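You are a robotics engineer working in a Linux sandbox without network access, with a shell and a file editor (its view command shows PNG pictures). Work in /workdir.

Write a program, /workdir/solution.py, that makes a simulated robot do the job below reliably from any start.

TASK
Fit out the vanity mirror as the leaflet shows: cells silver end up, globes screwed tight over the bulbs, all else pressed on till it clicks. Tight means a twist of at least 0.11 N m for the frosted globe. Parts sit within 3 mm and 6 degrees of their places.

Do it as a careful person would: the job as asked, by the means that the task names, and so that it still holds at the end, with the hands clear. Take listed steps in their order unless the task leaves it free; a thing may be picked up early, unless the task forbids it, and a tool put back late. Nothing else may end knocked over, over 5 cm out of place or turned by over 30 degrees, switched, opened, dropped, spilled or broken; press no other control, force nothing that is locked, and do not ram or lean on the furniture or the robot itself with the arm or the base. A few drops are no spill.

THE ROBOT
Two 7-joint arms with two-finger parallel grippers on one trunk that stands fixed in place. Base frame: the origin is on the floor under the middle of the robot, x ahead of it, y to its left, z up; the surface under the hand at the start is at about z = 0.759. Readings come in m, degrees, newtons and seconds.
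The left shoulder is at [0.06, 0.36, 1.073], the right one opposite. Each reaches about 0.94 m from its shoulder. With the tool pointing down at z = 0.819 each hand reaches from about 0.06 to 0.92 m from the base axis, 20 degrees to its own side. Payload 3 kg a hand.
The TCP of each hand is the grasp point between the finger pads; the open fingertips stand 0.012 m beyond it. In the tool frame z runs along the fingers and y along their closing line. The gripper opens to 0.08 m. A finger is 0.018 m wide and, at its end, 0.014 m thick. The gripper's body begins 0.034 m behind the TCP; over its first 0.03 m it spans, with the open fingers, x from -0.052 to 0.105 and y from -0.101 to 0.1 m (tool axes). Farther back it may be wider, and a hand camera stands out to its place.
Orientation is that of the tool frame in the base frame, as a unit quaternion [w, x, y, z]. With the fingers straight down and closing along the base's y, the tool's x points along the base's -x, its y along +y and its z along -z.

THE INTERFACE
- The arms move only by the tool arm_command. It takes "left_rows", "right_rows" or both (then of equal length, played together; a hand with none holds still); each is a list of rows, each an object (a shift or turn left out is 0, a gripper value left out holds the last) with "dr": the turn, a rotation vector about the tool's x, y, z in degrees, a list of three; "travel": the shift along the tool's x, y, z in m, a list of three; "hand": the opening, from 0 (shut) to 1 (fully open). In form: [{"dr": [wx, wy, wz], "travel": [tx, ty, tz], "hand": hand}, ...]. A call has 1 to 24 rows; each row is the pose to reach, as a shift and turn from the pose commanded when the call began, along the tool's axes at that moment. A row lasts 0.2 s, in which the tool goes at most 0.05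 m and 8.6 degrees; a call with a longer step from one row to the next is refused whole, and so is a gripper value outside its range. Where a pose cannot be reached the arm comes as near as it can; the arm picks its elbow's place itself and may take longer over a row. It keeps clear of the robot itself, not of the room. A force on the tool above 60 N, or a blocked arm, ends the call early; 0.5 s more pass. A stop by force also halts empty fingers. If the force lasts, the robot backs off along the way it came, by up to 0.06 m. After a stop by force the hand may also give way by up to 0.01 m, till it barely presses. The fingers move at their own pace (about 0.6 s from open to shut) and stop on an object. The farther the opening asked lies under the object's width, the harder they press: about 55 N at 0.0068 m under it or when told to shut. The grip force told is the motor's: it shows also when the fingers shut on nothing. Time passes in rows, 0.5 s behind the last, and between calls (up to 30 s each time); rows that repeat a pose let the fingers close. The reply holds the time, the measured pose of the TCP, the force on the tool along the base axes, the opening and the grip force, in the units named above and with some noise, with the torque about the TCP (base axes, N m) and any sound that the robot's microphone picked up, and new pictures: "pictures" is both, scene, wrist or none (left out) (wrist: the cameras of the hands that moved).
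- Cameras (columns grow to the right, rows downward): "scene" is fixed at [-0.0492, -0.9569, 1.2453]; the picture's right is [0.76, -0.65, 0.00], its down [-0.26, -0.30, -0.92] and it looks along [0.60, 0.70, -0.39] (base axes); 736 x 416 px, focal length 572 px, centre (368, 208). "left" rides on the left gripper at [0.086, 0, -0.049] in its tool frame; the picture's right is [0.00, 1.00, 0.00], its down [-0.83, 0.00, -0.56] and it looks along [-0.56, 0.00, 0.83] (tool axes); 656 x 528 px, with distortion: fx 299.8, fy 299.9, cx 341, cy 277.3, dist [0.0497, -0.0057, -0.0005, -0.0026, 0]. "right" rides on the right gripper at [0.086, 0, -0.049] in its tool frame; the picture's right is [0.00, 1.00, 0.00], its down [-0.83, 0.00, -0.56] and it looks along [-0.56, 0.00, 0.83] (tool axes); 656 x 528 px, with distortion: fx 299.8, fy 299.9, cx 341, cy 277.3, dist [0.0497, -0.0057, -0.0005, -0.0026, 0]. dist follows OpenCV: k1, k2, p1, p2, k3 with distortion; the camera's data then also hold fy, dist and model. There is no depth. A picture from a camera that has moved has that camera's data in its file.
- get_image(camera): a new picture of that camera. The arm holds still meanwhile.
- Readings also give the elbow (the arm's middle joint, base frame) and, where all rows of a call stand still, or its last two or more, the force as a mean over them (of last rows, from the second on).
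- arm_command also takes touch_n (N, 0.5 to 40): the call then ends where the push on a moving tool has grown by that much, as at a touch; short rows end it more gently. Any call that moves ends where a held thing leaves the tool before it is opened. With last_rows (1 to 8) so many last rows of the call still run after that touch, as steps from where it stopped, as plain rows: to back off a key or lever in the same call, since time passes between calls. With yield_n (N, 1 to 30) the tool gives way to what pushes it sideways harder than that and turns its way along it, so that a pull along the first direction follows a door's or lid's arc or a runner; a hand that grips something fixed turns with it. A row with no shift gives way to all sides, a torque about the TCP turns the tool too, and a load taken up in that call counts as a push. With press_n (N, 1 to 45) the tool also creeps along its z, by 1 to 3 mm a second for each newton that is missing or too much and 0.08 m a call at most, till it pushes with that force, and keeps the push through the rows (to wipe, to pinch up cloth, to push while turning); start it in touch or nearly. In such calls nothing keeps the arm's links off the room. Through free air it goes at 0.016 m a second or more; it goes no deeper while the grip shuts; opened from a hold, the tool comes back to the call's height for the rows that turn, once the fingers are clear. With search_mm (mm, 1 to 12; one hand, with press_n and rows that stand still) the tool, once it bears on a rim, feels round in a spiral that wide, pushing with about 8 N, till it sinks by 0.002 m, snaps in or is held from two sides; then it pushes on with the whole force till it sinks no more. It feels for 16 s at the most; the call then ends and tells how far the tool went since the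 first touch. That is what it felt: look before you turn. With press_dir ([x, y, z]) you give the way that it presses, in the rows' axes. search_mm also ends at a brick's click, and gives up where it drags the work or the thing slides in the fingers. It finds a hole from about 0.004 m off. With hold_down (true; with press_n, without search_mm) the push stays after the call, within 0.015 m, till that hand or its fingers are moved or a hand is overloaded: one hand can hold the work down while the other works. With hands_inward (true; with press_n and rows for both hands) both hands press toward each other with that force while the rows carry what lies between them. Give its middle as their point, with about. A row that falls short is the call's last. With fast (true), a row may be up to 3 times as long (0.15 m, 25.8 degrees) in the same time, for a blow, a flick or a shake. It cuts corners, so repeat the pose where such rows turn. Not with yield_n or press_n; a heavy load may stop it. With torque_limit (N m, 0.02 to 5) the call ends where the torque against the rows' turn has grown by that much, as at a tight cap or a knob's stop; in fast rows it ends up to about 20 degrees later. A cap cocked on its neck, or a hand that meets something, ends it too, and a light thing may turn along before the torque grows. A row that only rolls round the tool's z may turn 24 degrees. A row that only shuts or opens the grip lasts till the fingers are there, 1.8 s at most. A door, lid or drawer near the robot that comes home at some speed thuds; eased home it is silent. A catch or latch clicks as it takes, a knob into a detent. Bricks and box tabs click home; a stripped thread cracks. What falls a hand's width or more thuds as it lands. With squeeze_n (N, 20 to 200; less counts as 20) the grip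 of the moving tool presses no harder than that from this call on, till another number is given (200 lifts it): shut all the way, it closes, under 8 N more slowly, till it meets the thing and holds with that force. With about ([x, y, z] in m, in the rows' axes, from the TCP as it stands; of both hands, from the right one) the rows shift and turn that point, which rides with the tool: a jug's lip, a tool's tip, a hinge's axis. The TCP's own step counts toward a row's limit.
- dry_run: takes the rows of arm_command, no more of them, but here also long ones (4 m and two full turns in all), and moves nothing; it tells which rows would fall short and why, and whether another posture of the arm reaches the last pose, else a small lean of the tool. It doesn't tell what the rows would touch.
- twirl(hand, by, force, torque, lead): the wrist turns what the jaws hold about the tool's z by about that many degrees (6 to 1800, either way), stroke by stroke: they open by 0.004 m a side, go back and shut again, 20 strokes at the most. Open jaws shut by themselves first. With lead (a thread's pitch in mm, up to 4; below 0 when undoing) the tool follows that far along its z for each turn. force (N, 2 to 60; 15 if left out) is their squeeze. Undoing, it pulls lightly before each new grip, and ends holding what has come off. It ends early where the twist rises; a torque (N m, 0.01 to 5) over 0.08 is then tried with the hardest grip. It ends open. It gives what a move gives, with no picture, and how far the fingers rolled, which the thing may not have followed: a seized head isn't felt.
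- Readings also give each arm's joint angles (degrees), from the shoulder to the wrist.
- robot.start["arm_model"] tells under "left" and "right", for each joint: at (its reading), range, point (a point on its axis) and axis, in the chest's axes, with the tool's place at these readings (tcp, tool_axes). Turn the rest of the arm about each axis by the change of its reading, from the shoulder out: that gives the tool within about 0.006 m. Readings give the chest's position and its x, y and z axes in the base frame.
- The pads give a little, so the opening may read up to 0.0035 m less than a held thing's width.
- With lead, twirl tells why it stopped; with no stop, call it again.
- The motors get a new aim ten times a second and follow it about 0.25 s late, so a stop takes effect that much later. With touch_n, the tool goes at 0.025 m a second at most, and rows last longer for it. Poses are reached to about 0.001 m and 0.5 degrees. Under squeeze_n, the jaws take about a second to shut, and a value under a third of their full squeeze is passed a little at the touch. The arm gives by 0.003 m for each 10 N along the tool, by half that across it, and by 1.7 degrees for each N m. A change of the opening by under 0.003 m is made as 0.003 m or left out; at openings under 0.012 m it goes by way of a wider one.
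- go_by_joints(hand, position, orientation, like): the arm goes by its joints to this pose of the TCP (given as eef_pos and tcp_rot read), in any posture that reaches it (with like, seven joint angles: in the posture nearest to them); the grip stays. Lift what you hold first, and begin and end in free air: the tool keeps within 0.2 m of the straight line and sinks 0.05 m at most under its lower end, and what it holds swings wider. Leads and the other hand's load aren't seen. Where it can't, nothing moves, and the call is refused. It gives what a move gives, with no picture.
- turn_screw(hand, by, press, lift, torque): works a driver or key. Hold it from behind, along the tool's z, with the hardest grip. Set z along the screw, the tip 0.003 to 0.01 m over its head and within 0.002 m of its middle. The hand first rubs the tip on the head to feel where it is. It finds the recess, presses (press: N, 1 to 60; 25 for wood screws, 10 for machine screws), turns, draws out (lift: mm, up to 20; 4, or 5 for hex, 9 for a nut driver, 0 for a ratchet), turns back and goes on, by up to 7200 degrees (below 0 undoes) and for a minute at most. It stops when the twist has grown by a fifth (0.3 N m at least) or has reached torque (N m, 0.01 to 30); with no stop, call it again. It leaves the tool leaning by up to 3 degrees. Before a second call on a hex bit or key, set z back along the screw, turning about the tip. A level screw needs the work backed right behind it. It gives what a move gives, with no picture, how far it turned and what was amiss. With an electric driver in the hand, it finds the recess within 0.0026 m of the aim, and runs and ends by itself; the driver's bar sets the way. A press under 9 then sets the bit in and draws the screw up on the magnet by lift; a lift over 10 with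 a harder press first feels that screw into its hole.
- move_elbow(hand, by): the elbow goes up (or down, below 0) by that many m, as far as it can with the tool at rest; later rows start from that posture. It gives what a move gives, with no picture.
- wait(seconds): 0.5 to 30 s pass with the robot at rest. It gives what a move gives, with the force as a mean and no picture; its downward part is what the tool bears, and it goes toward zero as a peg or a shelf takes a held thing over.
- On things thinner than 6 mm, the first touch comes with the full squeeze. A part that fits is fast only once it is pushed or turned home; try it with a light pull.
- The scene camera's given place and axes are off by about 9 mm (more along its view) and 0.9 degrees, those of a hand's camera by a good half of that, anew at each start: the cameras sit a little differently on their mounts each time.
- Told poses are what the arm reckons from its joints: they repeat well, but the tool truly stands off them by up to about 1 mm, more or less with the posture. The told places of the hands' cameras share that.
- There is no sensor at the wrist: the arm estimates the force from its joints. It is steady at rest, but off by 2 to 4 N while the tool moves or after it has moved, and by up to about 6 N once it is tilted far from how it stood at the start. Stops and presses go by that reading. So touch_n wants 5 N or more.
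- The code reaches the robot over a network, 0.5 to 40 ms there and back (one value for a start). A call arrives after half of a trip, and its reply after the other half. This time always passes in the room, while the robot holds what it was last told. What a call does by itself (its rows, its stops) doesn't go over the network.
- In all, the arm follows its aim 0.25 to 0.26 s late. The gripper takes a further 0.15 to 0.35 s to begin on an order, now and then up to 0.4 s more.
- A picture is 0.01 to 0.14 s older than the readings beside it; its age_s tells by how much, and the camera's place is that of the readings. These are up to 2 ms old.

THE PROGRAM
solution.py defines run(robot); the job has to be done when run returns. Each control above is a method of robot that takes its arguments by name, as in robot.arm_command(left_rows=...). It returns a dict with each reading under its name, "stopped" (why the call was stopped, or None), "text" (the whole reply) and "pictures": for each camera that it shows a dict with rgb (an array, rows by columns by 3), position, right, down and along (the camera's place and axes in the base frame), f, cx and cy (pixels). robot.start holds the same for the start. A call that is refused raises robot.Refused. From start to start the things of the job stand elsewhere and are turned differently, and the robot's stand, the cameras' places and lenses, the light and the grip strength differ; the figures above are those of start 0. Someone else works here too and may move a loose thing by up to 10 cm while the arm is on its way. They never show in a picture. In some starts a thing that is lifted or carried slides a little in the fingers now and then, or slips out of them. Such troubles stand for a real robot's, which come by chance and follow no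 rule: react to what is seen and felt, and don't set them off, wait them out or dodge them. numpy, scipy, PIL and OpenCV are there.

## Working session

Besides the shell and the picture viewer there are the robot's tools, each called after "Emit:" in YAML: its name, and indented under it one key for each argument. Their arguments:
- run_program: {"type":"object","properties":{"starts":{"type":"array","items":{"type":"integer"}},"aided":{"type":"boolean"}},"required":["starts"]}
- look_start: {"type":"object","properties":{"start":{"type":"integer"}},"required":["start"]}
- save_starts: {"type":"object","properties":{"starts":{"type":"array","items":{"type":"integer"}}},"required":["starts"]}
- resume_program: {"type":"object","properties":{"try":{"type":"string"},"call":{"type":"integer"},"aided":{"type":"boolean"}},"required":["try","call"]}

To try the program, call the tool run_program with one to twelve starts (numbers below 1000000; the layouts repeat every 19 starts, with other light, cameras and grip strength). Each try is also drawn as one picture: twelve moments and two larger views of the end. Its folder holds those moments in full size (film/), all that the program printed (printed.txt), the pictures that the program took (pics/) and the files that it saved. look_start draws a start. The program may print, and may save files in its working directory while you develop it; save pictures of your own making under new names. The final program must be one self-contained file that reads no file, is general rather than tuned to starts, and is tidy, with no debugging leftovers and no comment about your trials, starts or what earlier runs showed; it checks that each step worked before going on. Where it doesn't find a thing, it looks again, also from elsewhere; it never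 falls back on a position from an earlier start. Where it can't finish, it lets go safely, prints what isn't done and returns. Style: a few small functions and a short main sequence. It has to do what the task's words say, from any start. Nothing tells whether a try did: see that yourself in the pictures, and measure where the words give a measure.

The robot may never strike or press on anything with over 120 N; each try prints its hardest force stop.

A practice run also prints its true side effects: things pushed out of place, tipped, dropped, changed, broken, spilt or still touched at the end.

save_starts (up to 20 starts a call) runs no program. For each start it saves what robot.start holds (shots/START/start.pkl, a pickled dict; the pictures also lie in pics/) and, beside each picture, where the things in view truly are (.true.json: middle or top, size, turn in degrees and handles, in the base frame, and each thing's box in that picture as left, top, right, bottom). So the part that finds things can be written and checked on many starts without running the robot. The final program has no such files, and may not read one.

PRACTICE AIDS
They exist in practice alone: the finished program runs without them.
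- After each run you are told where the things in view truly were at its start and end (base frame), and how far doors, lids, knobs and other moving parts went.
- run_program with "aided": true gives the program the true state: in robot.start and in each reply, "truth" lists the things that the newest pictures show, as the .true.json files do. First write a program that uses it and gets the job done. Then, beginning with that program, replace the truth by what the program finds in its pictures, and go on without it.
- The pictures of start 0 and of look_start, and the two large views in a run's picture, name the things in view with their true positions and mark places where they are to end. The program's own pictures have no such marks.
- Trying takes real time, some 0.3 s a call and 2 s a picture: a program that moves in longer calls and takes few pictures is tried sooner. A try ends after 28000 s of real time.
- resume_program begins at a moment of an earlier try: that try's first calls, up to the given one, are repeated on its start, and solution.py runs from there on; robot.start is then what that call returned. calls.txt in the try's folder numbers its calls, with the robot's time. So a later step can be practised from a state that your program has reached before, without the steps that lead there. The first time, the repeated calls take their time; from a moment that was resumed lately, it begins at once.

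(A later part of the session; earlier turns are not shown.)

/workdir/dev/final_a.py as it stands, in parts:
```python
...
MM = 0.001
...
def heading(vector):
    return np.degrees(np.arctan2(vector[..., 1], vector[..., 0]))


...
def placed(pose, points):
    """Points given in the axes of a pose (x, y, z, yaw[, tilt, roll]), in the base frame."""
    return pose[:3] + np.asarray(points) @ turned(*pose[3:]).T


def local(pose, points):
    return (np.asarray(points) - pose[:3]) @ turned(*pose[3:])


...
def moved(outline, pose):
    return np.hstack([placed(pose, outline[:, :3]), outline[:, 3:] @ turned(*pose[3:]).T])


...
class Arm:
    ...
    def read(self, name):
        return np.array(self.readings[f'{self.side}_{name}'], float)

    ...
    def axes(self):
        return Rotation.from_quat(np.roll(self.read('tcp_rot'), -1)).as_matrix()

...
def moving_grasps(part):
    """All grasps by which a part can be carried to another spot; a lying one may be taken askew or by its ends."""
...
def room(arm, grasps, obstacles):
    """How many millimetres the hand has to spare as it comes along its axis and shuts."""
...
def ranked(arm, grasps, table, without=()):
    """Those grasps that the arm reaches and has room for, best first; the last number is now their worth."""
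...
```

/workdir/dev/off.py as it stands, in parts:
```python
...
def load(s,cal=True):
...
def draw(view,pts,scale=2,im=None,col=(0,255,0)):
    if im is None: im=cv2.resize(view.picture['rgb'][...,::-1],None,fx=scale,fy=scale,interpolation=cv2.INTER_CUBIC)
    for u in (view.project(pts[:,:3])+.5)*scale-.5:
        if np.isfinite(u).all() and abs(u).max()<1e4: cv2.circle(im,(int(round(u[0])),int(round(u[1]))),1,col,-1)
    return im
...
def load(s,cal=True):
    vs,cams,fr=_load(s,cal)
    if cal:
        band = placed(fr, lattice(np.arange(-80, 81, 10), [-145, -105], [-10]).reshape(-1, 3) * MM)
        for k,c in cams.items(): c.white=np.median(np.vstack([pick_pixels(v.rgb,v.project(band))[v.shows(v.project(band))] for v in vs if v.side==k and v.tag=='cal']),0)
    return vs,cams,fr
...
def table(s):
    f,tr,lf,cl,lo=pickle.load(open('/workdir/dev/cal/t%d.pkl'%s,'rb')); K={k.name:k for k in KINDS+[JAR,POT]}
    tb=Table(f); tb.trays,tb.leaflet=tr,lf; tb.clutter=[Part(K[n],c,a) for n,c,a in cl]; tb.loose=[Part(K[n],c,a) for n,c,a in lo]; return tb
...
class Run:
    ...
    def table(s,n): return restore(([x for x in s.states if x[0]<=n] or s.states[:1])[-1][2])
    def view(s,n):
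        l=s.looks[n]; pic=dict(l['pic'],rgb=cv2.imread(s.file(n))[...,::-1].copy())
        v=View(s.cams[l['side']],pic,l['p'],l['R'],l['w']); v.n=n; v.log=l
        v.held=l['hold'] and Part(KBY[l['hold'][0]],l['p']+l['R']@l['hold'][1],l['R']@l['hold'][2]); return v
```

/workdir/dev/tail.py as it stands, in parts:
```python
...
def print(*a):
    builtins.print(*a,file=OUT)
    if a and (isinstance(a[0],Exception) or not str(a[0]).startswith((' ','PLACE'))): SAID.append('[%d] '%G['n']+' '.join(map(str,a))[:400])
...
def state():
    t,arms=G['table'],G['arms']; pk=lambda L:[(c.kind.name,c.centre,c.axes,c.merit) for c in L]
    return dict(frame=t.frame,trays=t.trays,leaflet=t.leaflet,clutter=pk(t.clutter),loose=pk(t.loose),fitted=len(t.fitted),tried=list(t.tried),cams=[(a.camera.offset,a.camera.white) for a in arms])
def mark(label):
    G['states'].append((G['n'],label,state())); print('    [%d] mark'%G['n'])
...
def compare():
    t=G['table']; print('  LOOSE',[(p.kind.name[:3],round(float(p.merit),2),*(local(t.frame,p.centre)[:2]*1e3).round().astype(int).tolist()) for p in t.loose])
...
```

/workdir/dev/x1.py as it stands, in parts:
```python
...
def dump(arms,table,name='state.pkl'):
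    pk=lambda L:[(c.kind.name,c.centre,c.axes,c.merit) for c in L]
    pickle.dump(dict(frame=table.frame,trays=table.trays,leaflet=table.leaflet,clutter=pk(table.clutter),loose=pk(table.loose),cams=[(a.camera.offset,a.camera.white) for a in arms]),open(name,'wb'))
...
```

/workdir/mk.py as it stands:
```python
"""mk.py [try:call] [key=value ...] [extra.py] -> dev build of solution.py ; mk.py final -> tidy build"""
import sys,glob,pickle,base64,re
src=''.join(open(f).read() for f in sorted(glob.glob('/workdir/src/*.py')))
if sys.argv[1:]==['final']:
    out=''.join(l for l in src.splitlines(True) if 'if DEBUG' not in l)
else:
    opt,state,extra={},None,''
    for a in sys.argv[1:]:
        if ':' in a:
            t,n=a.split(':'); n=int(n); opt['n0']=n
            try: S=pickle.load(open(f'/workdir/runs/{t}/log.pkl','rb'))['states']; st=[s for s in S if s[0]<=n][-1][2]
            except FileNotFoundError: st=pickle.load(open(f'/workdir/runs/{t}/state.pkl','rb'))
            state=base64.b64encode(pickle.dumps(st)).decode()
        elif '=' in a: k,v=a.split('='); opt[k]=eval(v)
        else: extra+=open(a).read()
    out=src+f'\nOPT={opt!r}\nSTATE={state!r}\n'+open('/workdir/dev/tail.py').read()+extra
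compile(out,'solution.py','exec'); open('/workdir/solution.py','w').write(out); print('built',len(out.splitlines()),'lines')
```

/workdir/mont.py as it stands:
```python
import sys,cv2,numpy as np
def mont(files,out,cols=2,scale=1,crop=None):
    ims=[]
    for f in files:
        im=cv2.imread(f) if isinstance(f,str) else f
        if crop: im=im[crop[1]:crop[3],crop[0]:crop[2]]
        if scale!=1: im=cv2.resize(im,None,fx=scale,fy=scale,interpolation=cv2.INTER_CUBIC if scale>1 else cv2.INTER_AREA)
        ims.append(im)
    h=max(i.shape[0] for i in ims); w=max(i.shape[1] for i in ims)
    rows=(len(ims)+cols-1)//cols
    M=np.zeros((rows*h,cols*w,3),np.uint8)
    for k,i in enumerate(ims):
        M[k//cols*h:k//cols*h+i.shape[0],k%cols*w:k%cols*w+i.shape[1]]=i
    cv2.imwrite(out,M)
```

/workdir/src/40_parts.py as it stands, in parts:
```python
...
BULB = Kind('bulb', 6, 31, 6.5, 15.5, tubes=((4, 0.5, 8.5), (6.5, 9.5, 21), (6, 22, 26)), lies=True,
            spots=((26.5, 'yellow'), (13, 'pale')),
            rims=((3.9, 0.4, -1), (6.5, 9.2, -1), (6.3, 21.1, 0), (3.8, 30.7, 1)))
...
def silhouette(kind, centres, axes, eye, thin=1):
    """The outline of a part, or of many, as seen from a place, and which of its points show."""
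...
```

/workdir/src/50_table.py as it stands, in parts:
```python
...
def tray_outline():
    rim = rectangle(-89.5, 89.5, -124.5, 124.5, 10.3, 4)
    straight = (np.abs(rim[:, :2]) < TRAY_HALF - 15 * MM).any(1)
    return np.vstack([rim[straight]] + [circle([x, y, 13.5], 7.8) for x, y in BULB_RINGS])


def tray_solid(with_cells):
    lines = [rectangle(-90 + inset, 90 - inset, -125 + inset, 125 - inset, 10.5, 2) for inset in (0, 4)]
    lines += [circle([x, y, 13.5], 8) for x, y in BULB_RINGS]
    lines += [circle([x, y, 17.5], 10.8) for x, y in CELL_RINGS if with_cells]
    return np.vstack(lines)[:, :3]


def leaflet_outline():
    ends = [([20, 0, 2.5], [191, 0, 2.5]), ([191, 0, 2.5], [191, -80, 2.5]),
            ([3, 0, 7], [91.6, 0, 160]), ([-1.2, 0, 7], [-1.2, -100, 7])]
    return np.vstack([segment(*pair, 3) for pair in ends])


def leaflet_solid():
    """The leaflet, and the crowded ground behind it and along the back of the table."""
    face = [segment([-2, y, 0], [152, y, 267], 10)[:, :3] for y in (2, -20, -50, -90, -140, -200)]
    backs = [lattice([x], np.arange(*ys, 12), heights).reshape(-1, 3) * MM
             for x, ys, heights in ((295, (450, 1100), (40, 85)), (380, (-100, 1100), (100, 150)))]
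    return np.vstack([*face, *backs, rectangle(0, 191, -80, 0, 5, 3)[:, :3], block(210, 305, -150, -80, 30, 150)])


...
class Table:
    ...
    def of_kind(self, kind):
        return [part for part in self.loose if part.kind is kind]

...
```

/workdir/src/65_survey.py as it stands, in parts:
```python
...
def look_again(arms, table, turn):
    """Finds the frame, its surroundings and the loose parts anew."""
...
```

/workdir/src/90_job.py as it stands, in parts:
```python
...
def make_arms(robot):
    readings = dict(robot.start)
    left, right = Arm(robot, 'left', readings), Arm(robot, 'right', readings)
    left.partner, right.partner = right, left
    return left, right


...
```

View /workdir/runs/040_start70/film.png

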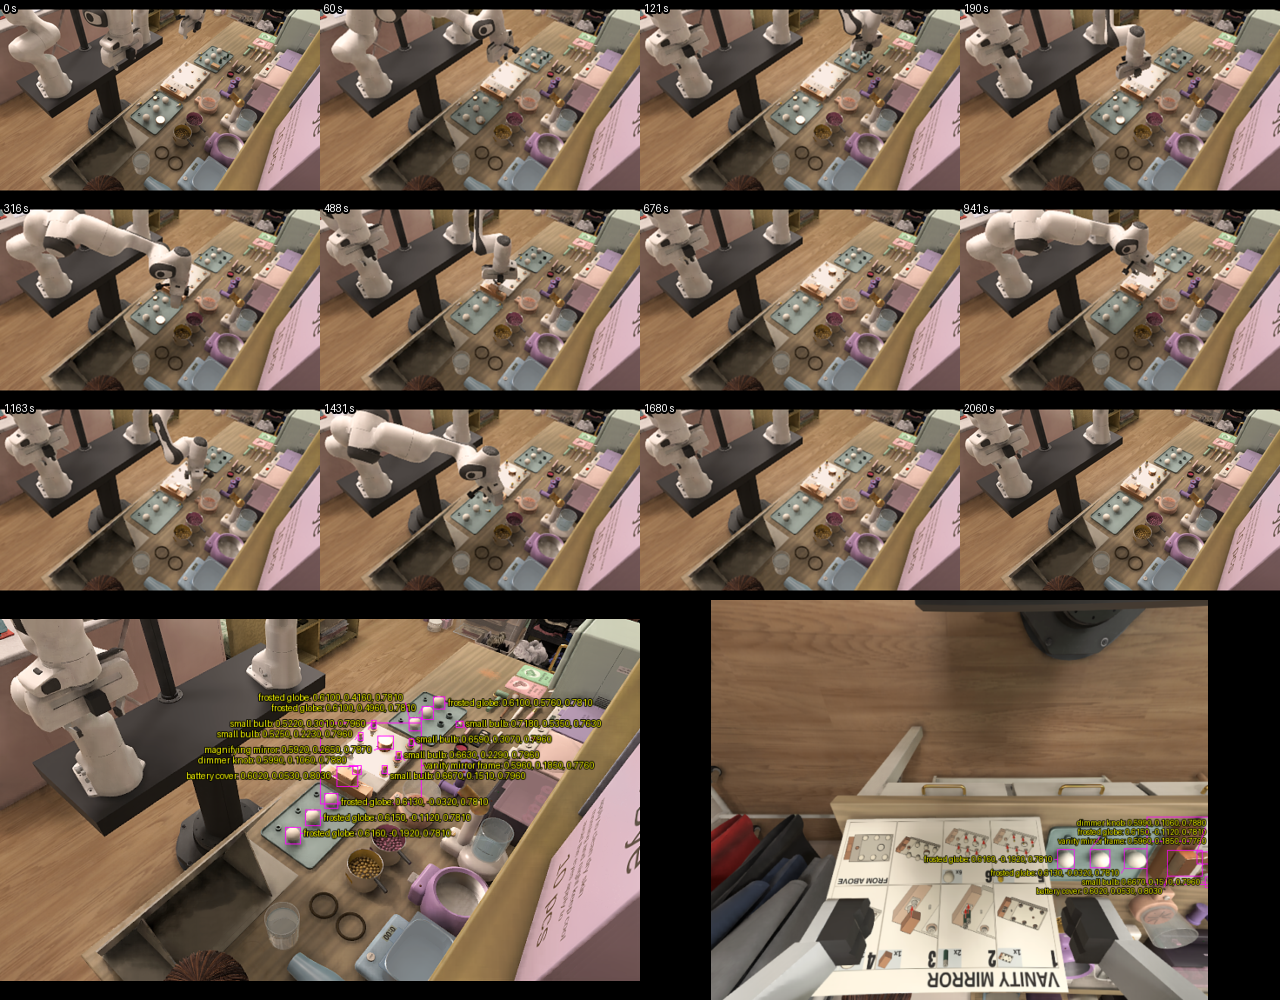

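```bash
cd /workdir && ls runs/040_start70 && ls runs/040_start70/pics | tail -30 && cat dev/off.py && cat dev/tail.py && head -5 runs/040_start70/calls.txt
```

```text
calls.txt
film
film.png
pics
printed.txt
solution.py
955_left.json
955_left.png
957_left.json
957_left.png
960_left.json
960_left.png
962_left.json
962_left.png
964_left.json
964_left.png
970_right.json
970_right.png
972_right.json
972_right.png
975_right.json
975_right.png
977_right.json
977_right.png
983_left.json
983_left.png
985_left.json
985_left.png
988_left.json
988_left.png
990_left.json
990_left.png
992_left.json
992_left.png
998_right.json
998_right.png
DEBUG=True; ODD=[]
import glob,pickle,sys,time,os
sys.path.insert(0,'/workdir')
exec(''.join(open(f).read() for f in sorted(glob.glob('/workdir/src/*.py'))))
from mont import mont
np.set_printoptions(precision=2,suppress=True,linewidth=200)
SETS={int(f.split('start')[1].split('/')[0]):f for f in sorted(glob.glob('/workdir/runs/01[1-4]_start*/shots.pkl'))}
def load(s,cal=True):
    sh=pickle.load(open(SETS[s],'rb')); cams={'left':Camera(),'right':Camera()}
    vs=[View(cams[p['side']],p,p['p'],p['R'],p['w']) for p in sh]
    for v in vs: v.tag,v.side,v.truth=v.picture['tag'],v.picture['side'],v.picture['truth'] or []
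    fr=None
    if cal:
        c=pickle.load(open('/workdir/dev/cal/%d.pkl'%s,'rb')); fr=c['frame']
        for k in cams: cams[k].offset=c[k]
    return vs,cams,fr
def truth(vs):
    T={}
    for v in vs:
        for t in v.truth:
            k=[k for k in T if k[0]==t['name'] and np.linalg.norm(np.array(k[1])-t['centre'])<0.006]
            if not k: T[(t['name'],tuple(t['centre']))]=t
    return list(T.values())
def draw(view,pts,scale=2,im=None,col=(0,255,0)):
    if im is None: im=cv2.resize(view.picture['rgb'][...,::-1],None,fx=scale,fy=scale,interpolation=cv2.INTER_CUBIC)
    for u in (view.project(pts[:,:3])+.5)*scale-.5:
        if np.isfinite(u).all() and abs(u).max()<1e4: cv2.circle(im,(int(round(u[0])),int(round(u[1]))),1,col,-1)
    return im
def crop(view,pt,half,size=240,pts=None):
    u=view.project(np.array(pt)); h=half/np.linalg.norm(pt-view.eye)*330; k=size/2/h
    M=np.array([[k,0,size/2-k*u[0]],[0,k,size/2-k*u[1]]]); im=cv2.warpAffine(view.picture['rgb'][...,::-1],M,(size,size),flags=cv2.INTER_CUBIC)
    if pts is not None:
        for q in view.project(pts[:,:3])*k+M[:,2]:
            if np.isfinite(q).all(): cv2.circle(im,(int(round(q[0])),int(round(q[1]))),1,(255,0,255),-1)
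    return im
NAMES={'cell':CELL,'cover':COVER,'magni':MIRROR,'knob':KNOB,'bulb':BULB,'globe':GLOBE}
def kind_of(t):
    k=[k for n,k in NAMES.items() if n in t['name']]; return k[0] if k else None
_load=load
def load(s,cal=True):
    vs,cams,fr=_load(s,cal)
    if cal:
        band = placed(fr, lattice(np.arange(-80, 81, 10), [-145, -105], [-10]).reshape(-1, 3) * MM)
        for k,c in cams.items(): c.white=np.median(np.vstack([pick_pixels(v.rgb,v.project(band))[v.shows(v.project(band))] for v in vs if v.side==k and v.tag=='cal']),0)
    return vs,cams,fr
def ray(v,uv):
    p=v.picture; K=np.array([[p['f'],0,p['cx']],[0,p['fy'],p['cy']],[0,0,1]])
    n=cv2.undistortPoints(np.array(uv,float).reshape(-1,1,2),K,np.array(p['dist'])).ravel()
    return v.told@Rotation.from_rotvec(v.camera.offset[3:]).as_matrix()@np.r_[n,1]
def onz(v,uv,z):
    d=ray(v,uv); return v.eye+d*(z-v.eye[2])/d[2]
def table(s):
    f,tr,lf,cl,lo=pickle.load(open('/workdir/dev/cal/t%d.pkl'%s,'rb')); K={k.name:k for k in KINDS+[JAR,POT]}
    tb=Table(f); tb.trays,tb.leaflet=tr,lf; tb.clutter=[Part(K[n],c,a) for n,c,a in cl]; tb.loose=[Part(K[n],c,a) for n,c,a in lo]; return tb
KBY={k.name:k for k in KINDS+[JAR,POT]}
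def restore(st):
    t=Table(st['frame']); t.trays,t.leaflet=st['trays'],st['leaflet']; t.top=st['trays'][0][2]
    t.clutter,t.loose=([Part(KBY[n],c,a,m) for n,c,a,m in st[k]] for k in ('clutter','loose')); t.fitted=PLACES[:st.get('fitted',0)]; t.tried=list(st.get('tried',[])); return t
class Run:
    def __init__(s,name):
        s.dir='/workdir/runs/'+name; L=pickle.load(open(s.dir+'/log.pkl','rb')); s.states=L['states']; s.looks={l['n']:l for l in L['looks']}
        s.cams=dict(zip(('left','right'),[Camera(*c) for c in s.states[0][2]['cams']])) if s.states else {'left':Camera(),'right':Camera()}
    def file(s,n):
        F=sorted([f for f in glob.glob(s.dir+'/pics/*.png') if 'scene' not in f],key=lambda f:int(os.path.basename(f).split('_')[0]))
        return F[-len(s.looks):][list(s.looks).index(n)]
    def table(s,n): return restore(([x for x in s.states if x[0]<=n] or s.states[:1])[-1][2])
    def view(s,n):
        l=s.looks[n]; pic=dict(l['pic'],rgb=cv2.imread(s.file(n))[...,::-1].copy())
        v=View(s.cams[l['side']],pic,l['p'],l['R'],l['w']); v.n=n; v.log=l
        v.held=l['hold'] and Part(KBY[l['hold'][0]],l['p']+l['R']@l['hold'][1],l['R']@l['hold'][2]); return v


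# ================================================================ dev tail
import pickle, base64, traceback
DEBUG=True; ODD=[]; LOG=[]; ATTEMPTS=OPT.get('troubles',4)+1
np.set_printoptions(precision=1,suppress=True,linewidth=220)
G=dict(n=OPT.get('n0',0),states=[],looks=[],truth={},arms=None,table=None)
import builtins,io
OUT=io.StringIO(); SAID=[]
def print(*a):
    builtins.print(*a,file=OUT)
    if a and (isinstance(a[0],Exception) or not str(a[0]).startswith((' ','PLACE'))): SAID.append('[%d] '%G['n']+' '.join(map(str,a))[:400])
NAMES={'cell':CELL,'cover':COVER,'magni':MIRROR,'knob':KNOB,'bulb':BULB,'globe':GLOBE}
def extra(r): return [l[:260] for l in r['text'].split('\n') if l and not l.startswith(('left_','right_','chest','t:','head'))]
class Counting:
    def __init__(s,r): s.r=r; s.start=r.start; s.Refused=r.Refused
    def __getattr__(s,k):
        def f(**a):
            out=getattr(s.r,k)(**a); G['n']+=1
            if k=='get_image' and out.get('truth'): G['truth']=out['truth']
            x=[l for l in extra(out) if 'as much as was asked' not in l and l!='heard: snap' and 'joints allow' not in l and 'stops so far' not in l] if k=='arm_command' else []
            if x: print('    [%d]'%G['n'],x)
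            if OPT.get('verbose') and k=='arm_command':
                sd='left' if 'left_rows' in a else 'right'; print('    [%d]'%G['n'],sd,len(a[sd+'_rows']),np.array(out[sd+'_eef_pos'])*1e3,out[sd+'_joint angles'],out[sd+'_grip_width'],out[sd+'_contact_force'])
            return out
        return f
def state():
    t,arms=G['table'],G['arms']; pk=lambda L:[(c.kind.name,c.centre,c.axes,c.merit) for c in L]
    return dict(frame=t.frame,trays=t.trays,leaflet=t.leaflet,clutter=pk(t.clutter),loose=pk(t.loose),fitted=len(t.fitted),tried=list(t.tried),cams=[(a.camera.offset,a.camera.white) for a in arms])
def mark(label):
    G['states'].append((G['n'],label,state())); print('    [%d] mark'%G['n'])
def save(): pickle.dump(dict(states=G['states'],looks=G['looks']),open('log.pkl','wb'))
_look=Arm.look
def look(self):
    v=_look(self); G['looks'].append(dict(n=G['n'],side=self.side,p=v.tcp,R=v.axes,w=v.opening,pic={k:x for k,x in v.picture.items() if k!='rgb'},truth=G['truth'],hold=self.hold and (self.hold.part.kind.name,self.hold.part.centre,self.hold.part.axes),frame=G['table'] and G['table'].frame)); return v
Arm.look=look
def true_of(kind,at):
    c=[t for t in G['truth'] if any(n in t['name'] and k is kind for n,k in NAMES.items())]
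    return min(c,key=lambda t:np.linalg.norm(t['centre']-at),default=None)
def spy(arm,place): pass
def compare():
    t=G['table']; print('  LOOSE',[(p.kind.name[:3],round(float(p.merit),2),*(local(t.frame,p.centre)[:2]*1e3).round().astype(int).tolist()) for p in t.loose])
def restore(arms,st):
    K={k.name:k for k in KINDS+[JAR,POT]}; t=Table(st['frame']); t.trays,t.leaflet=st['trays'],st['leaflet']; t.top=t.trays[0][2]
    t.clutter,t.loose=([Part(K[n],c,a,m) for n,c,a,m in st[k]] for k in ('clutter','loose')); t.fitted=PLACES[:st.get('fitted',0)]; t.tried=st.get('tried',[])
    for a,(o,w) in zip(arms,st['cams']): a.camera.offset,a.camera.white=o,w
    return t
def begin(robot):
    robot=Counting(robot); G['arms']=arms=make_arms(robot)
    if STATE:
        if 'left_eef_pos' not in arms[0].readings: arms[0].readings.update(robot.wait(seconds=0.5))
        G['table']=restore(arms,pickle.loads(base64.b64decode(STATE)))
    else: G['table']=get_bearings(arms)
    compare(); return arms,G['table']
def job(arms,table):
    if 'upto' in OPT: del PLACES[OPT['upto']:]
    while len(table.fitted)<len(PLACES): fit_next(arms,table)
    clear_hands(arms,table)
def run(robot):
    try: job(*begin(robot))
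    except Trouble as e: print(e)
    except Exception: print(traceback.format_exc()[-900:].strip())
    G['table'] and mark('end'); save(); print('END fitted',G['table'] and len(G['table'].fitted),'calls',G['n'],'looks',len(G['looks']))
    open('log.txt','w').write(OUT.getvalue()); builtins.print(' | '.join(SAID)[-700:])
1 2.6 s arm_command
2 3.9 s arm_command
3 3.9 s get_image
4 7.9 s arm_command
5 8.0 s get_image
```

```bash
cd /workdir && python mk.py upto=0 && cat dev/u17.py && python - <<'E'
import cv2
ims=[cv2.imread(f'/workdir/runs/040_start70/pics/{n}_left.png') for n in (985,988)]
import numpy as np
cv2.imwrite('/workdir/v/a70.png',np.hstack(ims))
E
```

```text
built 1652 lines
exec(open('/workdir/dev/off.py').read())
np.set_printoptions(precision=1)
class Rb: start={}
arms=make_arms(Rb)
r=Run(sys.argv[1]); t=r.table(int(sys.argv[2]))
for b in t.of_kind(BULB):
    m=best_move(arms,t,b); print(local(t.frame,b.centre)/MM, m and (m.worth,m.purpose,m.arm.side,m.grasp[3:]))
t0=time.time(); m=next_move(arms,t,BULB); print('next',m.part.kind.name,m.worth,m.purpose,m.arm.side,m.grasp[3:],time.time()-t0)
```

Emit:
run_program:
  starts: [70,68]

```text
start 70: the program ran to its end; ended at 88 s after 50 calls; force stops 0; side effects: none; picture: runs/041_start70/film.png
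truly, at the start (base frame, m): vanity mirror frame middle [0.596, 0.185, 0.776], turned -87.0 degrees; battery cell middle [0.681, 0.572, 0.787], turned 38.0 degrees; battery cell middle [0.672, 0.486, 0.787], turned -90.0 degrees; small bulb middle [0.718, 0.535, 0.763], turned -6.0 degrees; small bulb middle [0.514, -0.004, 0.763], turned 64.0 degrees; small bulb middle [0.516, 0.475, 0.763], turned 72.0 degrees; small bulb middle [0.514, -0.142, 0.763], turned 70.0 degrees; small bulb middle [0.558, 0.416, 0.777], turned -90.0 degrees; small bulb middle [0.686, -0.008, 0.768], turned 68.0 degrees; frosted globe middle [0.61, 0.576, 0.781], turned -90.0 degrees; frosted globe middle [0.614, -0.033, 0.781], turned -89.0 degrees; frosted globe middle [0.61, 0.496, 0.781], turned -90.0 degrees; frosted globe middle [0.615, -0.113, 0.781], turned -89.0 degrees; frosted globe middle [0.61, 0.416, 0.781], turned -90.0 degrees; frosted globe middle [0.616, -0.193, 0.781], turned -89.0 degrees; battery cover middle [0.672, 0.416, 0.773], turned -90.0 degrees
truly, at the end (base frame, m): vanity mirror frame middle [0.596, 0.185, 0.776], turned -87.0 degrees; battery cell middle [0.681, 0.572, 0.787], turned 38.0 degrees; battery cell middle [0.672, 0.486, 0.787], turned -90.0 degrees; small bulb middle [0.718, 0.535, 0.763], turned -6.0 degrees; small bulb middle [0.514, -0.004, 0.763], turned 64.0 degrees; small bulb middle [0.516, 0.475, 0.763], turned 72.0 degrees; small bulb middle [0.514, -0.142, 0.763], turned 70.0 degrees; small bulb middle [0.558, 0.416, 0.777], turned -90.0 degrees; small bulb middle [0.686, -0.008, 0.768], turned 68.0 degrees; frosted globe middle [0.61, 0.576, 0.781], turned -90.0 degrees; frosted globe middle [0.614, -0.033, 0.781], turned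 -89.0 degrees; frosted globe middle [0.61, 0.496, 0.781], turned -90.0 degrees; frosted globe middle [0.615, -0.113, 0.781], turned -89.0 degrees; frosted globe middle [0.61, 0.416, 0.781], turned -90.0 degrees; frosted globe middle [0.616, -0.193, 0.781], turned -89.0 degrees; battery cover middle [0.672, 0.416, 0.773], turned -90.0 degrees
[50] END fitted 0 calls 50 looks 19

start 68: the program ran to its end; ended at 87 s after 50 calls; force stops 0; side effects: none; picture: runs/041_start68/film.png
truly, at the start (base frame, m): vanity mirror frame middle [0.612, 0.205, 0.778], turned -95.0 degrees; battery cell middle [0.707, 0.572, 0.789], turned -96.0 degrees; battery cell middle [0.701, 0.512, 0.789], turned -96.0 degrees; small bulb middle [0.714, 0.621, 0.77], turned -1.0 degrees; small bulb middle [0.519, 0.006, 0.77], turned -19.0 degrees; small bulb middle [0.715, 0.477, 0.77], turned 132.0 degrees; small bulb middle [0.695, 0.007, 0.765], turned -91.0 degrees; small bulb middle [0.602, 0.38, 0.765], turned 136.0 degrees; small bulb middle [0.693, -0.066, 0.765], turned -95.0 degrees; frosted globe middle [0.649, 0.608, 0.783], turned -96.0 degrees; frosted globe middle [0.571, -0.016, 0.783], turned -92.0 degrees; frosted globe middle [0.64, 0.528, 0.783], turned -96.0 degrees; frosted globe middle [0.569, -0.096, 0.783], turned -92.0 degrees; frosted globe middle [0.632, 0.449, 0.783], turned -96.0 degrees; frosted globe middle [0.566, -0.176, 0.783], turned -92.0 degrees; battery cover middle [0.694, 0.442, 0.775], turned -96.0 degrees
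truly, at the end (base frame, m): vanity mirror frame middle [0.612, 0.205, 0.778], turned -95.0 degrees; battery cell middle [0.707, 0.572, 0.789], turned -96.0 degrees; battery cell middle [0.701, 0.512, 0.789], turned -96.0 degrees; small bulb middle [0.519, 0.006, 0.77], turned -19.0 degrees; small bulb middle [0.715, 0.477, 0.77], turned 132.0 degrees; small bulb middle [0.695, 0.007, 0.765], turned -91.0 degrees; small bulb middle [0.602, 0.38, 0.765], turned 136.0 degrees; small bulb middle [0.693, -0.066, 0.765], turned -95.0 degrees; frosted globe middle [0.649, 0.608, 0.783], turned -96.0 degrees; frosted globe middle [0.571, -0.016, 0.783], turned -92.0 degrees; frosted globe middle [0.64, 0.528, 0.783], turned -96.0 degrees; frosted globe middle [0.569, -0.096, 0.783], turned -92.0 degrees; frosted globe middle [0.632, 0.449, 0.783], turned -96.0 degrees; frosted globe middle [0.566, -0.176, 0.783], turned -92.0 degrees; battery cover middle [0.694, 0.442, 0.775], turned -96.0 degrees; dimmer knob middle [0.633, -0.038, 0.771], turned -92.0 degrees
[50] END fitted 0 calls 50 looks 19
```

View /workdir/v/a70.png

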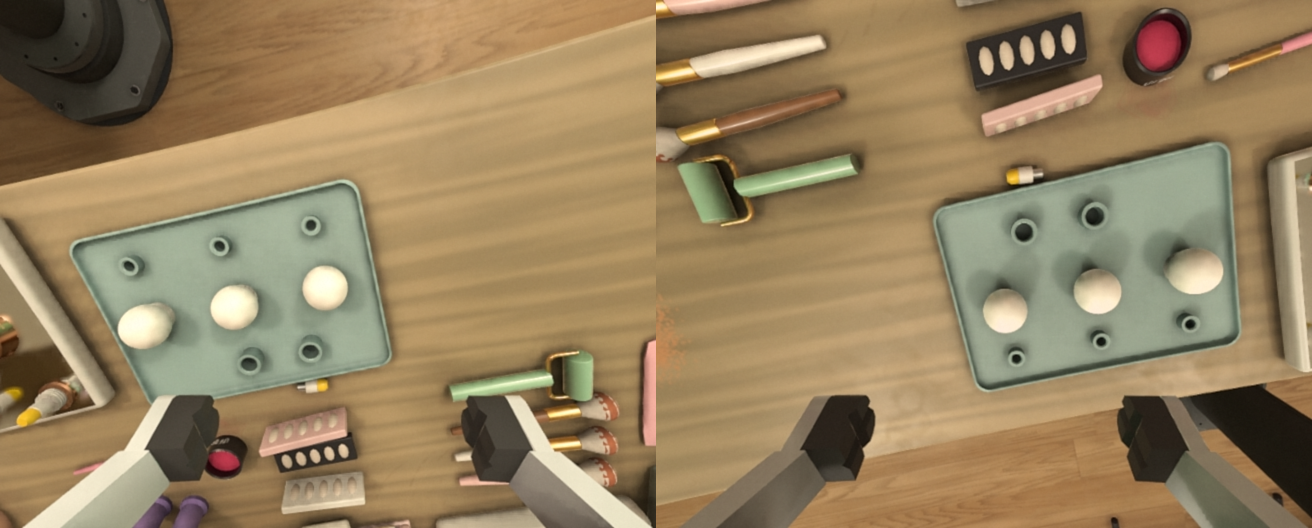

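```bash
cd /workdir && cat runs/041_start70/log.txt; python dev/u17.py 041_start70 50; cat runs/041_start68/log.txt; python dev/u17.py 041_start68 50
```

```text
  calibration share 0.84 5
  calibrated left [ 594.7  226.2  790.1 2718.6] [ 1.  -2.7 -1.4  8.2 -8.6 -0.8]
  calibration share 0.73 4
  calibrated right [ 594.1  226.3  789.3 2652. ] [-0.  -2.   2.9  0.6  3.3  2.2]
  LOOSE [('glo', 0.94, 7, -260), ('glo', 0.91, 4, -340), ('glo', 0.88, 1, -420), ('glo', 0.87, 28, 269), ('glo', 0.87, 25, 189), ('glo', 0.87, 32, 349), ('bul', 0.8, -92, -225), ('bul', 0.79, -98, -363), ('bul', 0.79, 81, -238), ('bul', 0.77, 137, 303), ('bul', 0.76, -66, 253), ('cov', 0.74, 86, 187), ('cel', 0.72, 102, 341), ('mag', 0.68, 65, -382), ('bul', 0.64, -27, 192), ('cel', 0.61, 90, 256), ('kno', 0.44, 145, -142)]
    [50] mark
END fitted 0 calls 50 looks 19
[ -92.  -225.4  -28.1] (np.float64(0.057687766274806096), 'carry', 'right', array([ 4.2,  0. ,  0. , 31.8, 12. ,  0.1]))
[ -98.4 -363.1  -27.9] (np.float64(2.917052417109465), 'carry', 'left', array([339.9,   0. ,   0. ,  31. ,   7. ,   2.9]))
[  80.7 -237.8  -22.7] (np.float64(-0.4622317156647005), 'carry', 'left', array([245. ,  15. ,   0. ,  14.1,   4. ,  -0.5]))
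[137.4 303.4 -26.2] (np.float64(-1.5507523568620551), 'carry', 'left', array([355.1,   0. ,   0. ,  31. ,  12. ,  -1.6]))
[-65.8 252.7 -26.7] (np.float64(1.497445083774776), 'carry', 'left', array([-2.9,  0. ,  0. , 32.5, 12. ,  1.5]))
[-27.2 192.1 -11.5] (np.float64(8.499900711338146), 'fit', 'left', array([320. ,   0. ,   0. ,  13. ,  12. ,   5.5]))
next bulb 8.499900711338146 fit left [320.    0.    0.   13.   12.    5.5] 7.656824350357056
  calibration share 0.86 5
  calibrated left [  614.8   246.6   791.3 -4857.2] [ 5.8  3.3 -3.  -2.4  3.8  0.5]
  calibration share 0.84 4
  calibrated right [  614.3   246.7   790.6 -4944.4] [ 3.2  1.6 -8.7 10.  -4.4  0.7]
  LOOSE [('glo', 0.95, -22, -265), ('glo', 0.93, 2, 363), ('glo', 0.92, 1, 283), ('glo', 0.9, -1, 203), ('glo', 0.88, -18, -345), ('glo', 0.88, -14, -425), ('bul', 0.82, 66, 382), ('bul', 0.81, -25, 132), ('bul', 0.8, -76, -248), ('bul', 0.79, 79, 239), ('cov', 0.78, 61, 202), ('bul', 0.75, 100, -232), ('bul', 0.73, 103, -304), ('mag', 0.69, 46, -382), ('cel', 0.66, 63, 332), ('kno', 0.65, 40, -282), ('cel', 0.6, 63, 272)]
    [50] mark
END fitted 0 calls 50 looks 19
[ 66.2 381.8 -21.7] (np.float64(0.5135542554114343), 'carry', 'left', array([268.4,   0. ,   0. ,  31. ,  12. ,   0.5]))
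[-24.8 131.6 -26. ] (np.float64(1.8440058704011466), 'carry', 'left', array([271.5,   0. ,   0. ,  29. ,  12. ,   1.8]))
[ -76.2 -247.6  -22.3] (np.float64(-2.3937142626747856), 'carry', 'right', array([71.8, 15. ,  0. , 31. ,  2.5, -2.4]))
[ 79.  238.6 -21.3] (np.float64(-3.699956858694727), 'carry', 'left', array([272.7,   0. ,   0. ,  29. ,  12. ,  -3.7]))
[  99.6 -231.6  -27.6] (np.float64(4.005380190448946), 'carry', 'left', array([ 0.2,  0. ,  0. , 31. , 12. ,  4. ]))
[ 103.3 -304.4  -27.7] (np.float64(3.8130177431110353), 'carry', 'left', array([-6.8,  0. ,  0. , 31. , 12. ,  3.8]))
next bulb 4.005380190448946 carry left [ 0.2  0.   0.  31.  12.   4. ] 7.854759216308594
```

```bash
cd /workdir && cat > dev/u40.py <<'E'
exec(open('/workdir/dev/off.py').read())
np.set_printoptions(precision=1)
class Rb: start={}
arms=make_arms(Rb)
r=Run('041_start70'); t=r.table(50)
print('frame',t.frame*[1e3,1e3,1e3,1],'trays',[x*[1e3,1e3,1e3,1] for x in t.trays],'leaflet',t.leaflet*[1e3,1e3,1e3,1], local(t.frame,t.leaflet[:3])/MM)
b=[p for p in t.of_kind(BULB) if p.centre[0]>0.7][0]
print('bulb in tray',local(t.trays[0],b.centre)/MM,'in leaflet',local(t.leaflet,b.centre)/MM, heading(b.axes[:,2]))
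g=ranked(arms[0],moving_grasps(b),t,[b]); print(len(g)); print(g[:5]*[1e3,1e3,1e3,1,1,1,1,1,1])
for name,ob in dict(leaf=placed(t.leaflet,leaflet_solid()),tray=placed(t.trays[0],tray_solid(True)),loose=np.vstack([p.skin for p in t.loose if p is not b])).items():
    print(name,room(arms[0],g[:5],ob))
print([(c.kind.name,local(t.frame,c.centre)/MM,c.merit) for c in t.clutter])
print(list(r.looks))
ims=[]
for n in list(r.looks)[-4:]:
    v=r.view(n); im=draw(v,np.vstack([moved(leaflet_outline(),t.leaflet),moved(tray_outline(),t.trays[1])]),1)
    for p in t.loose: 
        o,s=silhouette(p.kind,p.centre,p.axes,v.eye); draw(v,o[s][::2],1,im,(255,0,255))
    ims.append(im)
cv2.imwrite('/workdir/v/b70.png',np.vstack([np.hstack(ims[:2]),np.hstack(ims[2:])]))
E
python dev/u40.py
```

```text
frame [594.7 226.2 790.1   2.7] trays [array([620.2, 496.2, 757.1,  -0. ]), array([ 624.8, -112.4,  757.1,    0.8])] leaflet [ 507.7 -265.1  757.1    1. ] [-110.2 -486.6  -33. ]
bulb in tray [97.3 39.5  6.8] in leaflet [224.  797.    6.8] 85.08306827437757
18
[[723.5 535.2 774.2 355.1   0.    0.   31.   12.   -1.6]
 [723.5 535.2 774.2 355.1   0.    0.   31.    7.   -1.8]
 [723.5 535.2 774.2 355.1   0.    0.   31.    4.   -2. ]
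 [723.5 535.2 774.2 355.1   0.    0.   31.    2.5  -2.2]
 [723.5 535.2 776.2 355.1   0.    0.   31.    4.   -2.3]]
leaf [6.  3.5 2.  1.2 2. ]
tray [0.9 1.1 1.2 1.2 1.4]
loose [0.9 0.9 0.9 0.9 2. ]
[('jar', array([ 210.4, -139. ,   17.5]), np.float64(0.625)), ('pot', array([ 209.2, -400.4,   -0.9]), np.float64(0.8680555555555556)), ('pot', array([ 213.4, -300.9,   -0.5]), np.float64(0.7123287671232876))]
[3, 5, 7, 10, 12, 14, 17, 19, 22, 24, 26, 31, 33, 36, 38, 41, 43, 46, 48]
```

View /workdir/v/b70.png

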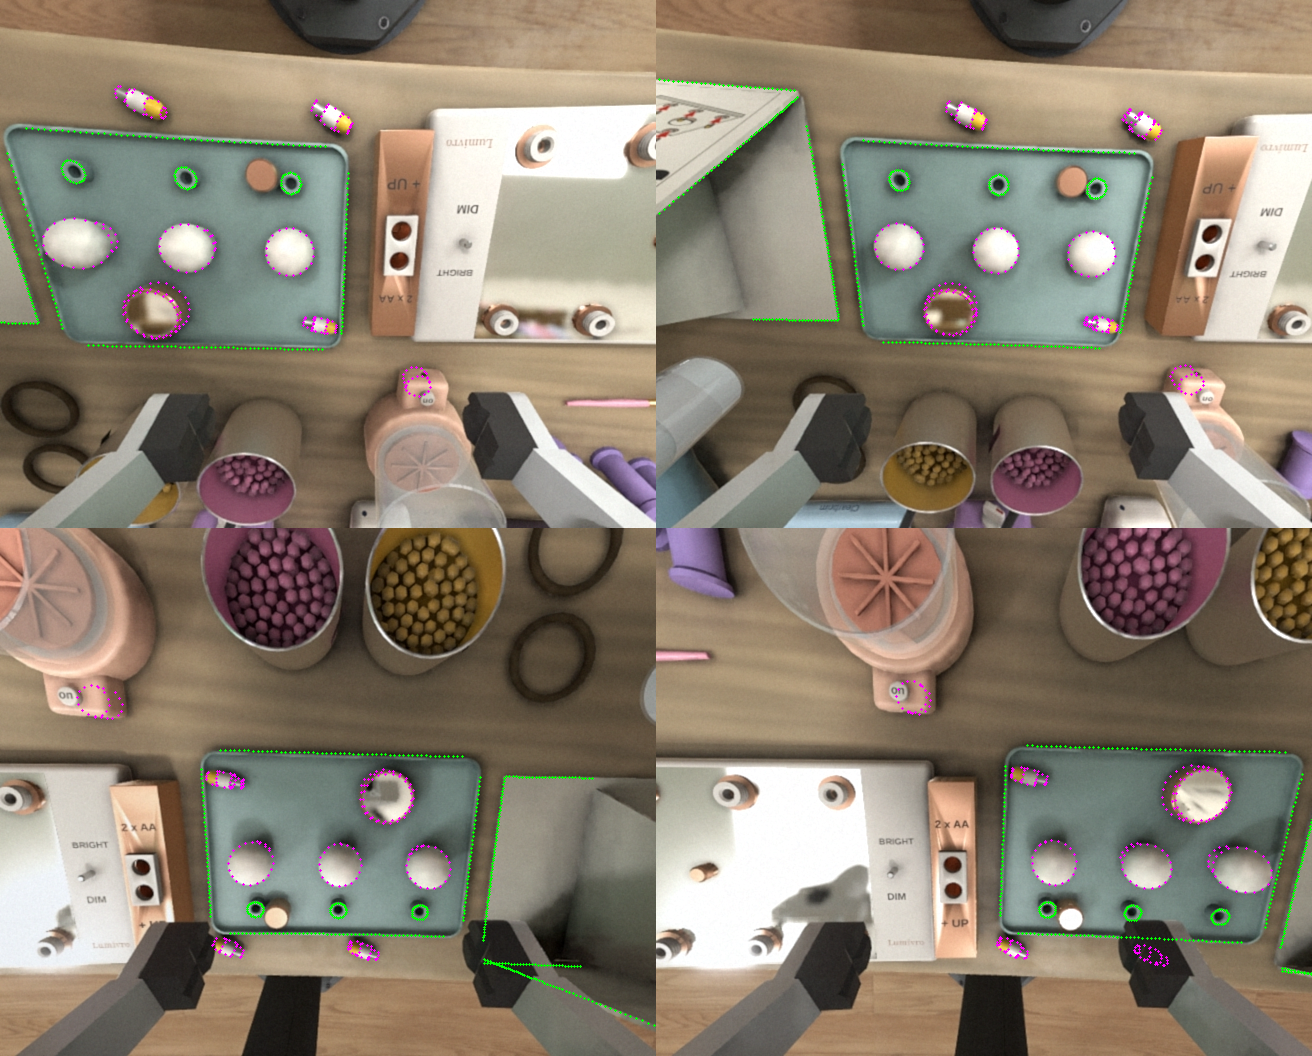

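```bash
cd /workdir && python - <<'E'
import pickle
st=pickle.load(open('runs/041_start70/log.pkl','rb'))['states'][-1][2]
st['fitted']=10
pickle.dump(st,open('runs/040_start70/state.pkl','wb'))
E
cat > dev/x_look.py <<'E'

def job(arms,table):
    look_again(arms,table,0); compare(); mark('looked')
E
tail -3 runs/040_start70/calls.txt; python mk.py 040_start70:1030 dev/x_look.py; grep -n "if DEBUG" src/*.py | cut -c1-220
```

```text
1028 2057.0 s arm_command
1029 2058.7 s arm_command
1030 2060.3 s go_by_joints
built 1655 lines
src/30_frame.py:75:    if DEBUG: print('  calibration share %.2f' % share, len(found))
src/65_survey.py:38:        if DEBUG: print('  calibrated', arm.side, pose * 1000, arm.camera.offset * 1000)
src/80_handling.py:77:    if DEBUG: print('  pick', arm.side, part.kind.name, 'shift', shift / MM, 'turn %.1f merit %.2f' % (turn, seen.merit), 'grasp', grasp[3:], 'lift %.1f' % ((grasp[2] - tip_drop(grasp[4]) - table.fl
src/80_handling.py:85:    if DEBUG: print('   short %.1f' % (short / MM))
src/80_handling.py:171:    if DEBUG: print('  hand over', giver.read('joint angles').round(), taker.read('joint angles').round(), (part.centre - carried(giver).centre) @ taker.axes / MM, part.axes[:, 2] @ taker.axes, par
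src/80_handling.py:208:    if DEBUG: print('  drag', shift / MM, gap(0), gap(shift))
src/85_fitting.py:60:    if DEBUG: print('  in hand', (seen.centre - part.centre) @ arm.axes / MM, seen.axes[:, 2] @ arm.axes[:, :2] * 57.3, 'merit %.2f' % seen.merit)
src/85_fitting.py:66:        if DEBUG: print('slid', part.kind.name)
src/85_fitting.py:79:    if DEBUG: print('  aim yaw %.0f' % yaw, table.frame[:3] / MM, '%.2f' % table.frame[3])
src/85_fitting.py:93:        if DEBUG: print('  lowered', radius, angle, 'to %.1f' % height)
src/85_fitting.py:109:    if DEBUG: print('  pressed', push, stopped)
src/85_fitting.py:123:        if DEBUG: print('  firm %.1f' % gains[-1])
src/85_fitting.py:135:        if DEBUG and snug: print('  screwed', stroke, arm.readings.get('fingers rolled'), '%.1f' % (start[3] - arm.pose[3]))
src/85_fitting.py:156:        if DEBUG: print('  seen', (seen.centre - seated.centre) / MM, 'merit %.2f' % seen.merit)
src/85_fitting.py:196:    if DEBUG: print('  foot %.1f' % foot_height(arm, table), arm.read('contact_force') - idle)
src/85_fitting.py:203:            if DEBUG: print('pull test', place.kind.name)
src/90_job.py:56:        if DEBUG: print(' move', move.arm.side, move.part.kind.name, 'upright' if move.part.upright else 'lying', local(table.frame, move.part.centre) / MM, 'worth %.1f' % move.worth, move.purpose); mark
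src/90_job.py:91:        if DEBUG: print('PLACE', len(table.fitted), place.kind.name, place.spot, 't', arms[0].readings['t'])
src/90_job.py:95:                if DEBUG: compare()
```

Emit:
resume_program:
  try: "040_start70"
  call: 1030

```text
start 70: the program ran to its end; ended at 2108 s after 28 calls; force stops 0; side effects: none; picture: runs/042_start70/film.png
truly, at the start (base frame, m): vanity mirror frame middle [0.596, 0.185, 0.776], turned -87.0 degrees; battery cell middle [0.681, 0.572, 0.787], turned 38.0 degrees; battery cell middle [0.672, 0.486, 0.787], turned -90.0 degrees; small bulb middle [0.718, 0.535, 0.763], turned -6.0 degrees; small bulb middle [0.514, -0.004, 0.763], turned 64.0 degrees; small bulb middle [0.516, 0.475, 0.763], turned 72.0 degrees; small bulb middle [0.514, -0.142, 0.763], turned 70.0 degrees; small bulb middle [0.558, 0.416, 0.777], turned -90.0 degrees; small bulb middle [0.686, -0.008, 0.768], turned 68.0 degrees; frosted globe middle [0.61, 0.576, 0.781], turned -90.0 degrees; frosted globe middle [0.614, -0.033, 0.781], turned -89.0 degrees; frosted globe middle [0.61, 0.496, 0.781], turned -90.0 degrees; frosted globe middle [0.615, -0.113, 0.781], turned -89.0 degrees; frosted globe middle [0.61, 0.416, 0.781], turned -90.0 degrees; frosted globe middle [0.616, -0.193, 0.781], turned -89.0 degrees; battery cover middle [0.672, 0.416, 0.773], turned -90.0 degrees
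truly, at the end (base frame, m): vanity mirror frame middle [0.596, 0.185, 0.776], turned -87.0 degrees; small bulb middle [0.718, 0.535, 0.763], turned -6.0 degrees; small bulb middle [0.525, 0.223, 0.796], turned -42.0 degrees; small bulb middle [0.667, 0.151, 0.796], turned -150.0 degrees; small bulb middle [0.663, 0.229, 0.796], turned -108.0 degrees; small bulb middle [0.659, 0.307, 0.796], turned -135.0 degrees; small bulb middle [0.522, 0.301, 0.796], turned -16.0 degrees; frosted globe middle [0.61, 0.576, 0.781], turned -90.0 degrees; frosted globe middle [0.613, -0.032, 0.781], turned -89.0 degrees; frosted globe middle [0.61, 0.496, 0.781], turned -90.0 degrees; frosted globe middle [0.615, -0.112, 0.781], turned -89.0 degrees; frosted globe middle [0.61, 0.416, 0.781], turned -90.0 degrees; frosted globe middle [0.616, -0.192, 0.781], turned -89.0 degrees; battery cover middle [0.602, 0.053, 0.803], turned -87.0 degrees; dimmer knob middle [0.599, 0.106, 0.788], turned -178.0 degrees; magnifying mirror middle [0.592, 0.265, 0.787], turned -157.0 degrees
[1058] END fitted 10 calls 1058 looks 9
```

```bash
cd /workdir && cat runs/042_start70/log.txt; sed -e 's/041_start70/042_start70/; s/table(50)/table(1058)/' dev/u40.py > dev/u41.py; python dev/u17.py 042_start70 1058; python dev/u41.py
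```

```text
  LOOSE [('glo', 0.94, 7, -260), ('glo', 0.91, 4, -340), ('glo', 0.88, 1, -420), ('glo', 0.87, 28, 269), ('glo', 0.87, 25, 189), ('glo', 0.87, 32, 349), ('bul', 0.8, -92, -225), ('bul', 0.79, -98, -363), ('bul', 0.79, 81, -238), ('bul', 0.77, 137, 303), ('bul', 0.76, -66, 253), ('cov', 0.74, 86, 187), ('cel', 0.72, 102, 341), ('mag', 0.68, 65, -382), ('bul', 0.64, -27, 192), ('cel', 0.61, 90, 256), ('kno', 0.44, 145, -142)]
  LOOSE [('glo', 0.92, 7, -259), ('glo', 0.92, 2, -419), ('glo', 0.9, 5, -339), ('glo', 0.9, 24, 188), ('glo', 0.88, 31, 348), ('glo', 0.87, 28, 268), ('bul', 0.8, 137, 303)]
    [1058] mark
    [1058] mark
END fitted 10 calls 1058 looks 9
[136.9 303.1 -27.4] (np.float64(-1.3797901084147504), 'carry', 'left', array([354.6,   0. ,   0. ,  31. ,   4. ,  -1.4]))
next bulb -1.3797901084147504 carry left [354.6   0.    0.   31.    4.   -1.4] 0.991929292678833
frame [594.4 227.  790.8   2.6] trays [array([620.2, 496.5, 757.8,   0.1]), array([ 624.2, -110.9,  757.8,    0.8])] leaflet [ 507.9 -264.5  757.8    0.9] [-108.5 -487.   -33. ]
bulb in tray [97.4 39.2  5.6] in leaflet [222.4 796.9   5.6] 84.60805746213434
16
[[723.6 535.3 770.7 354.6   0.    0.   31.    4.   -1.4]
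 [723.6 535.3 772.2 354.6   0.    0.   31.    4.   -1.5]
 [723.6 535.3 770.7 354.6   0.    0.   31.    2.5  -1.6]
 [723.6 535.3 772.2 354.6   0.    0.   31.    2.5  -1.7]
 [723.6 535.3 770.7 354.6   0.    0.   31.    7.   -2. ]]
leaf [2.  2.  1.2 1.2 3.5]
tray [0.6 0.7 0.6 0.7 0.4]
loose [2.  2.  1.2 1.2 3.5]
[('jar', array([ 212.2, -142.1,   16.2]), np.float64(0.4666666666666667)), ('pot', array([ 207.4, -399.1,    1.6]), np.float64(0.6993006993006993)), ('pot', array([ 212.4, -300.5,   -0.3]), np.float64(0.6106194690265486))]
[1033, 1035, 1038, 1040, 1042, 1048, 1050, 1053, 1055]
```

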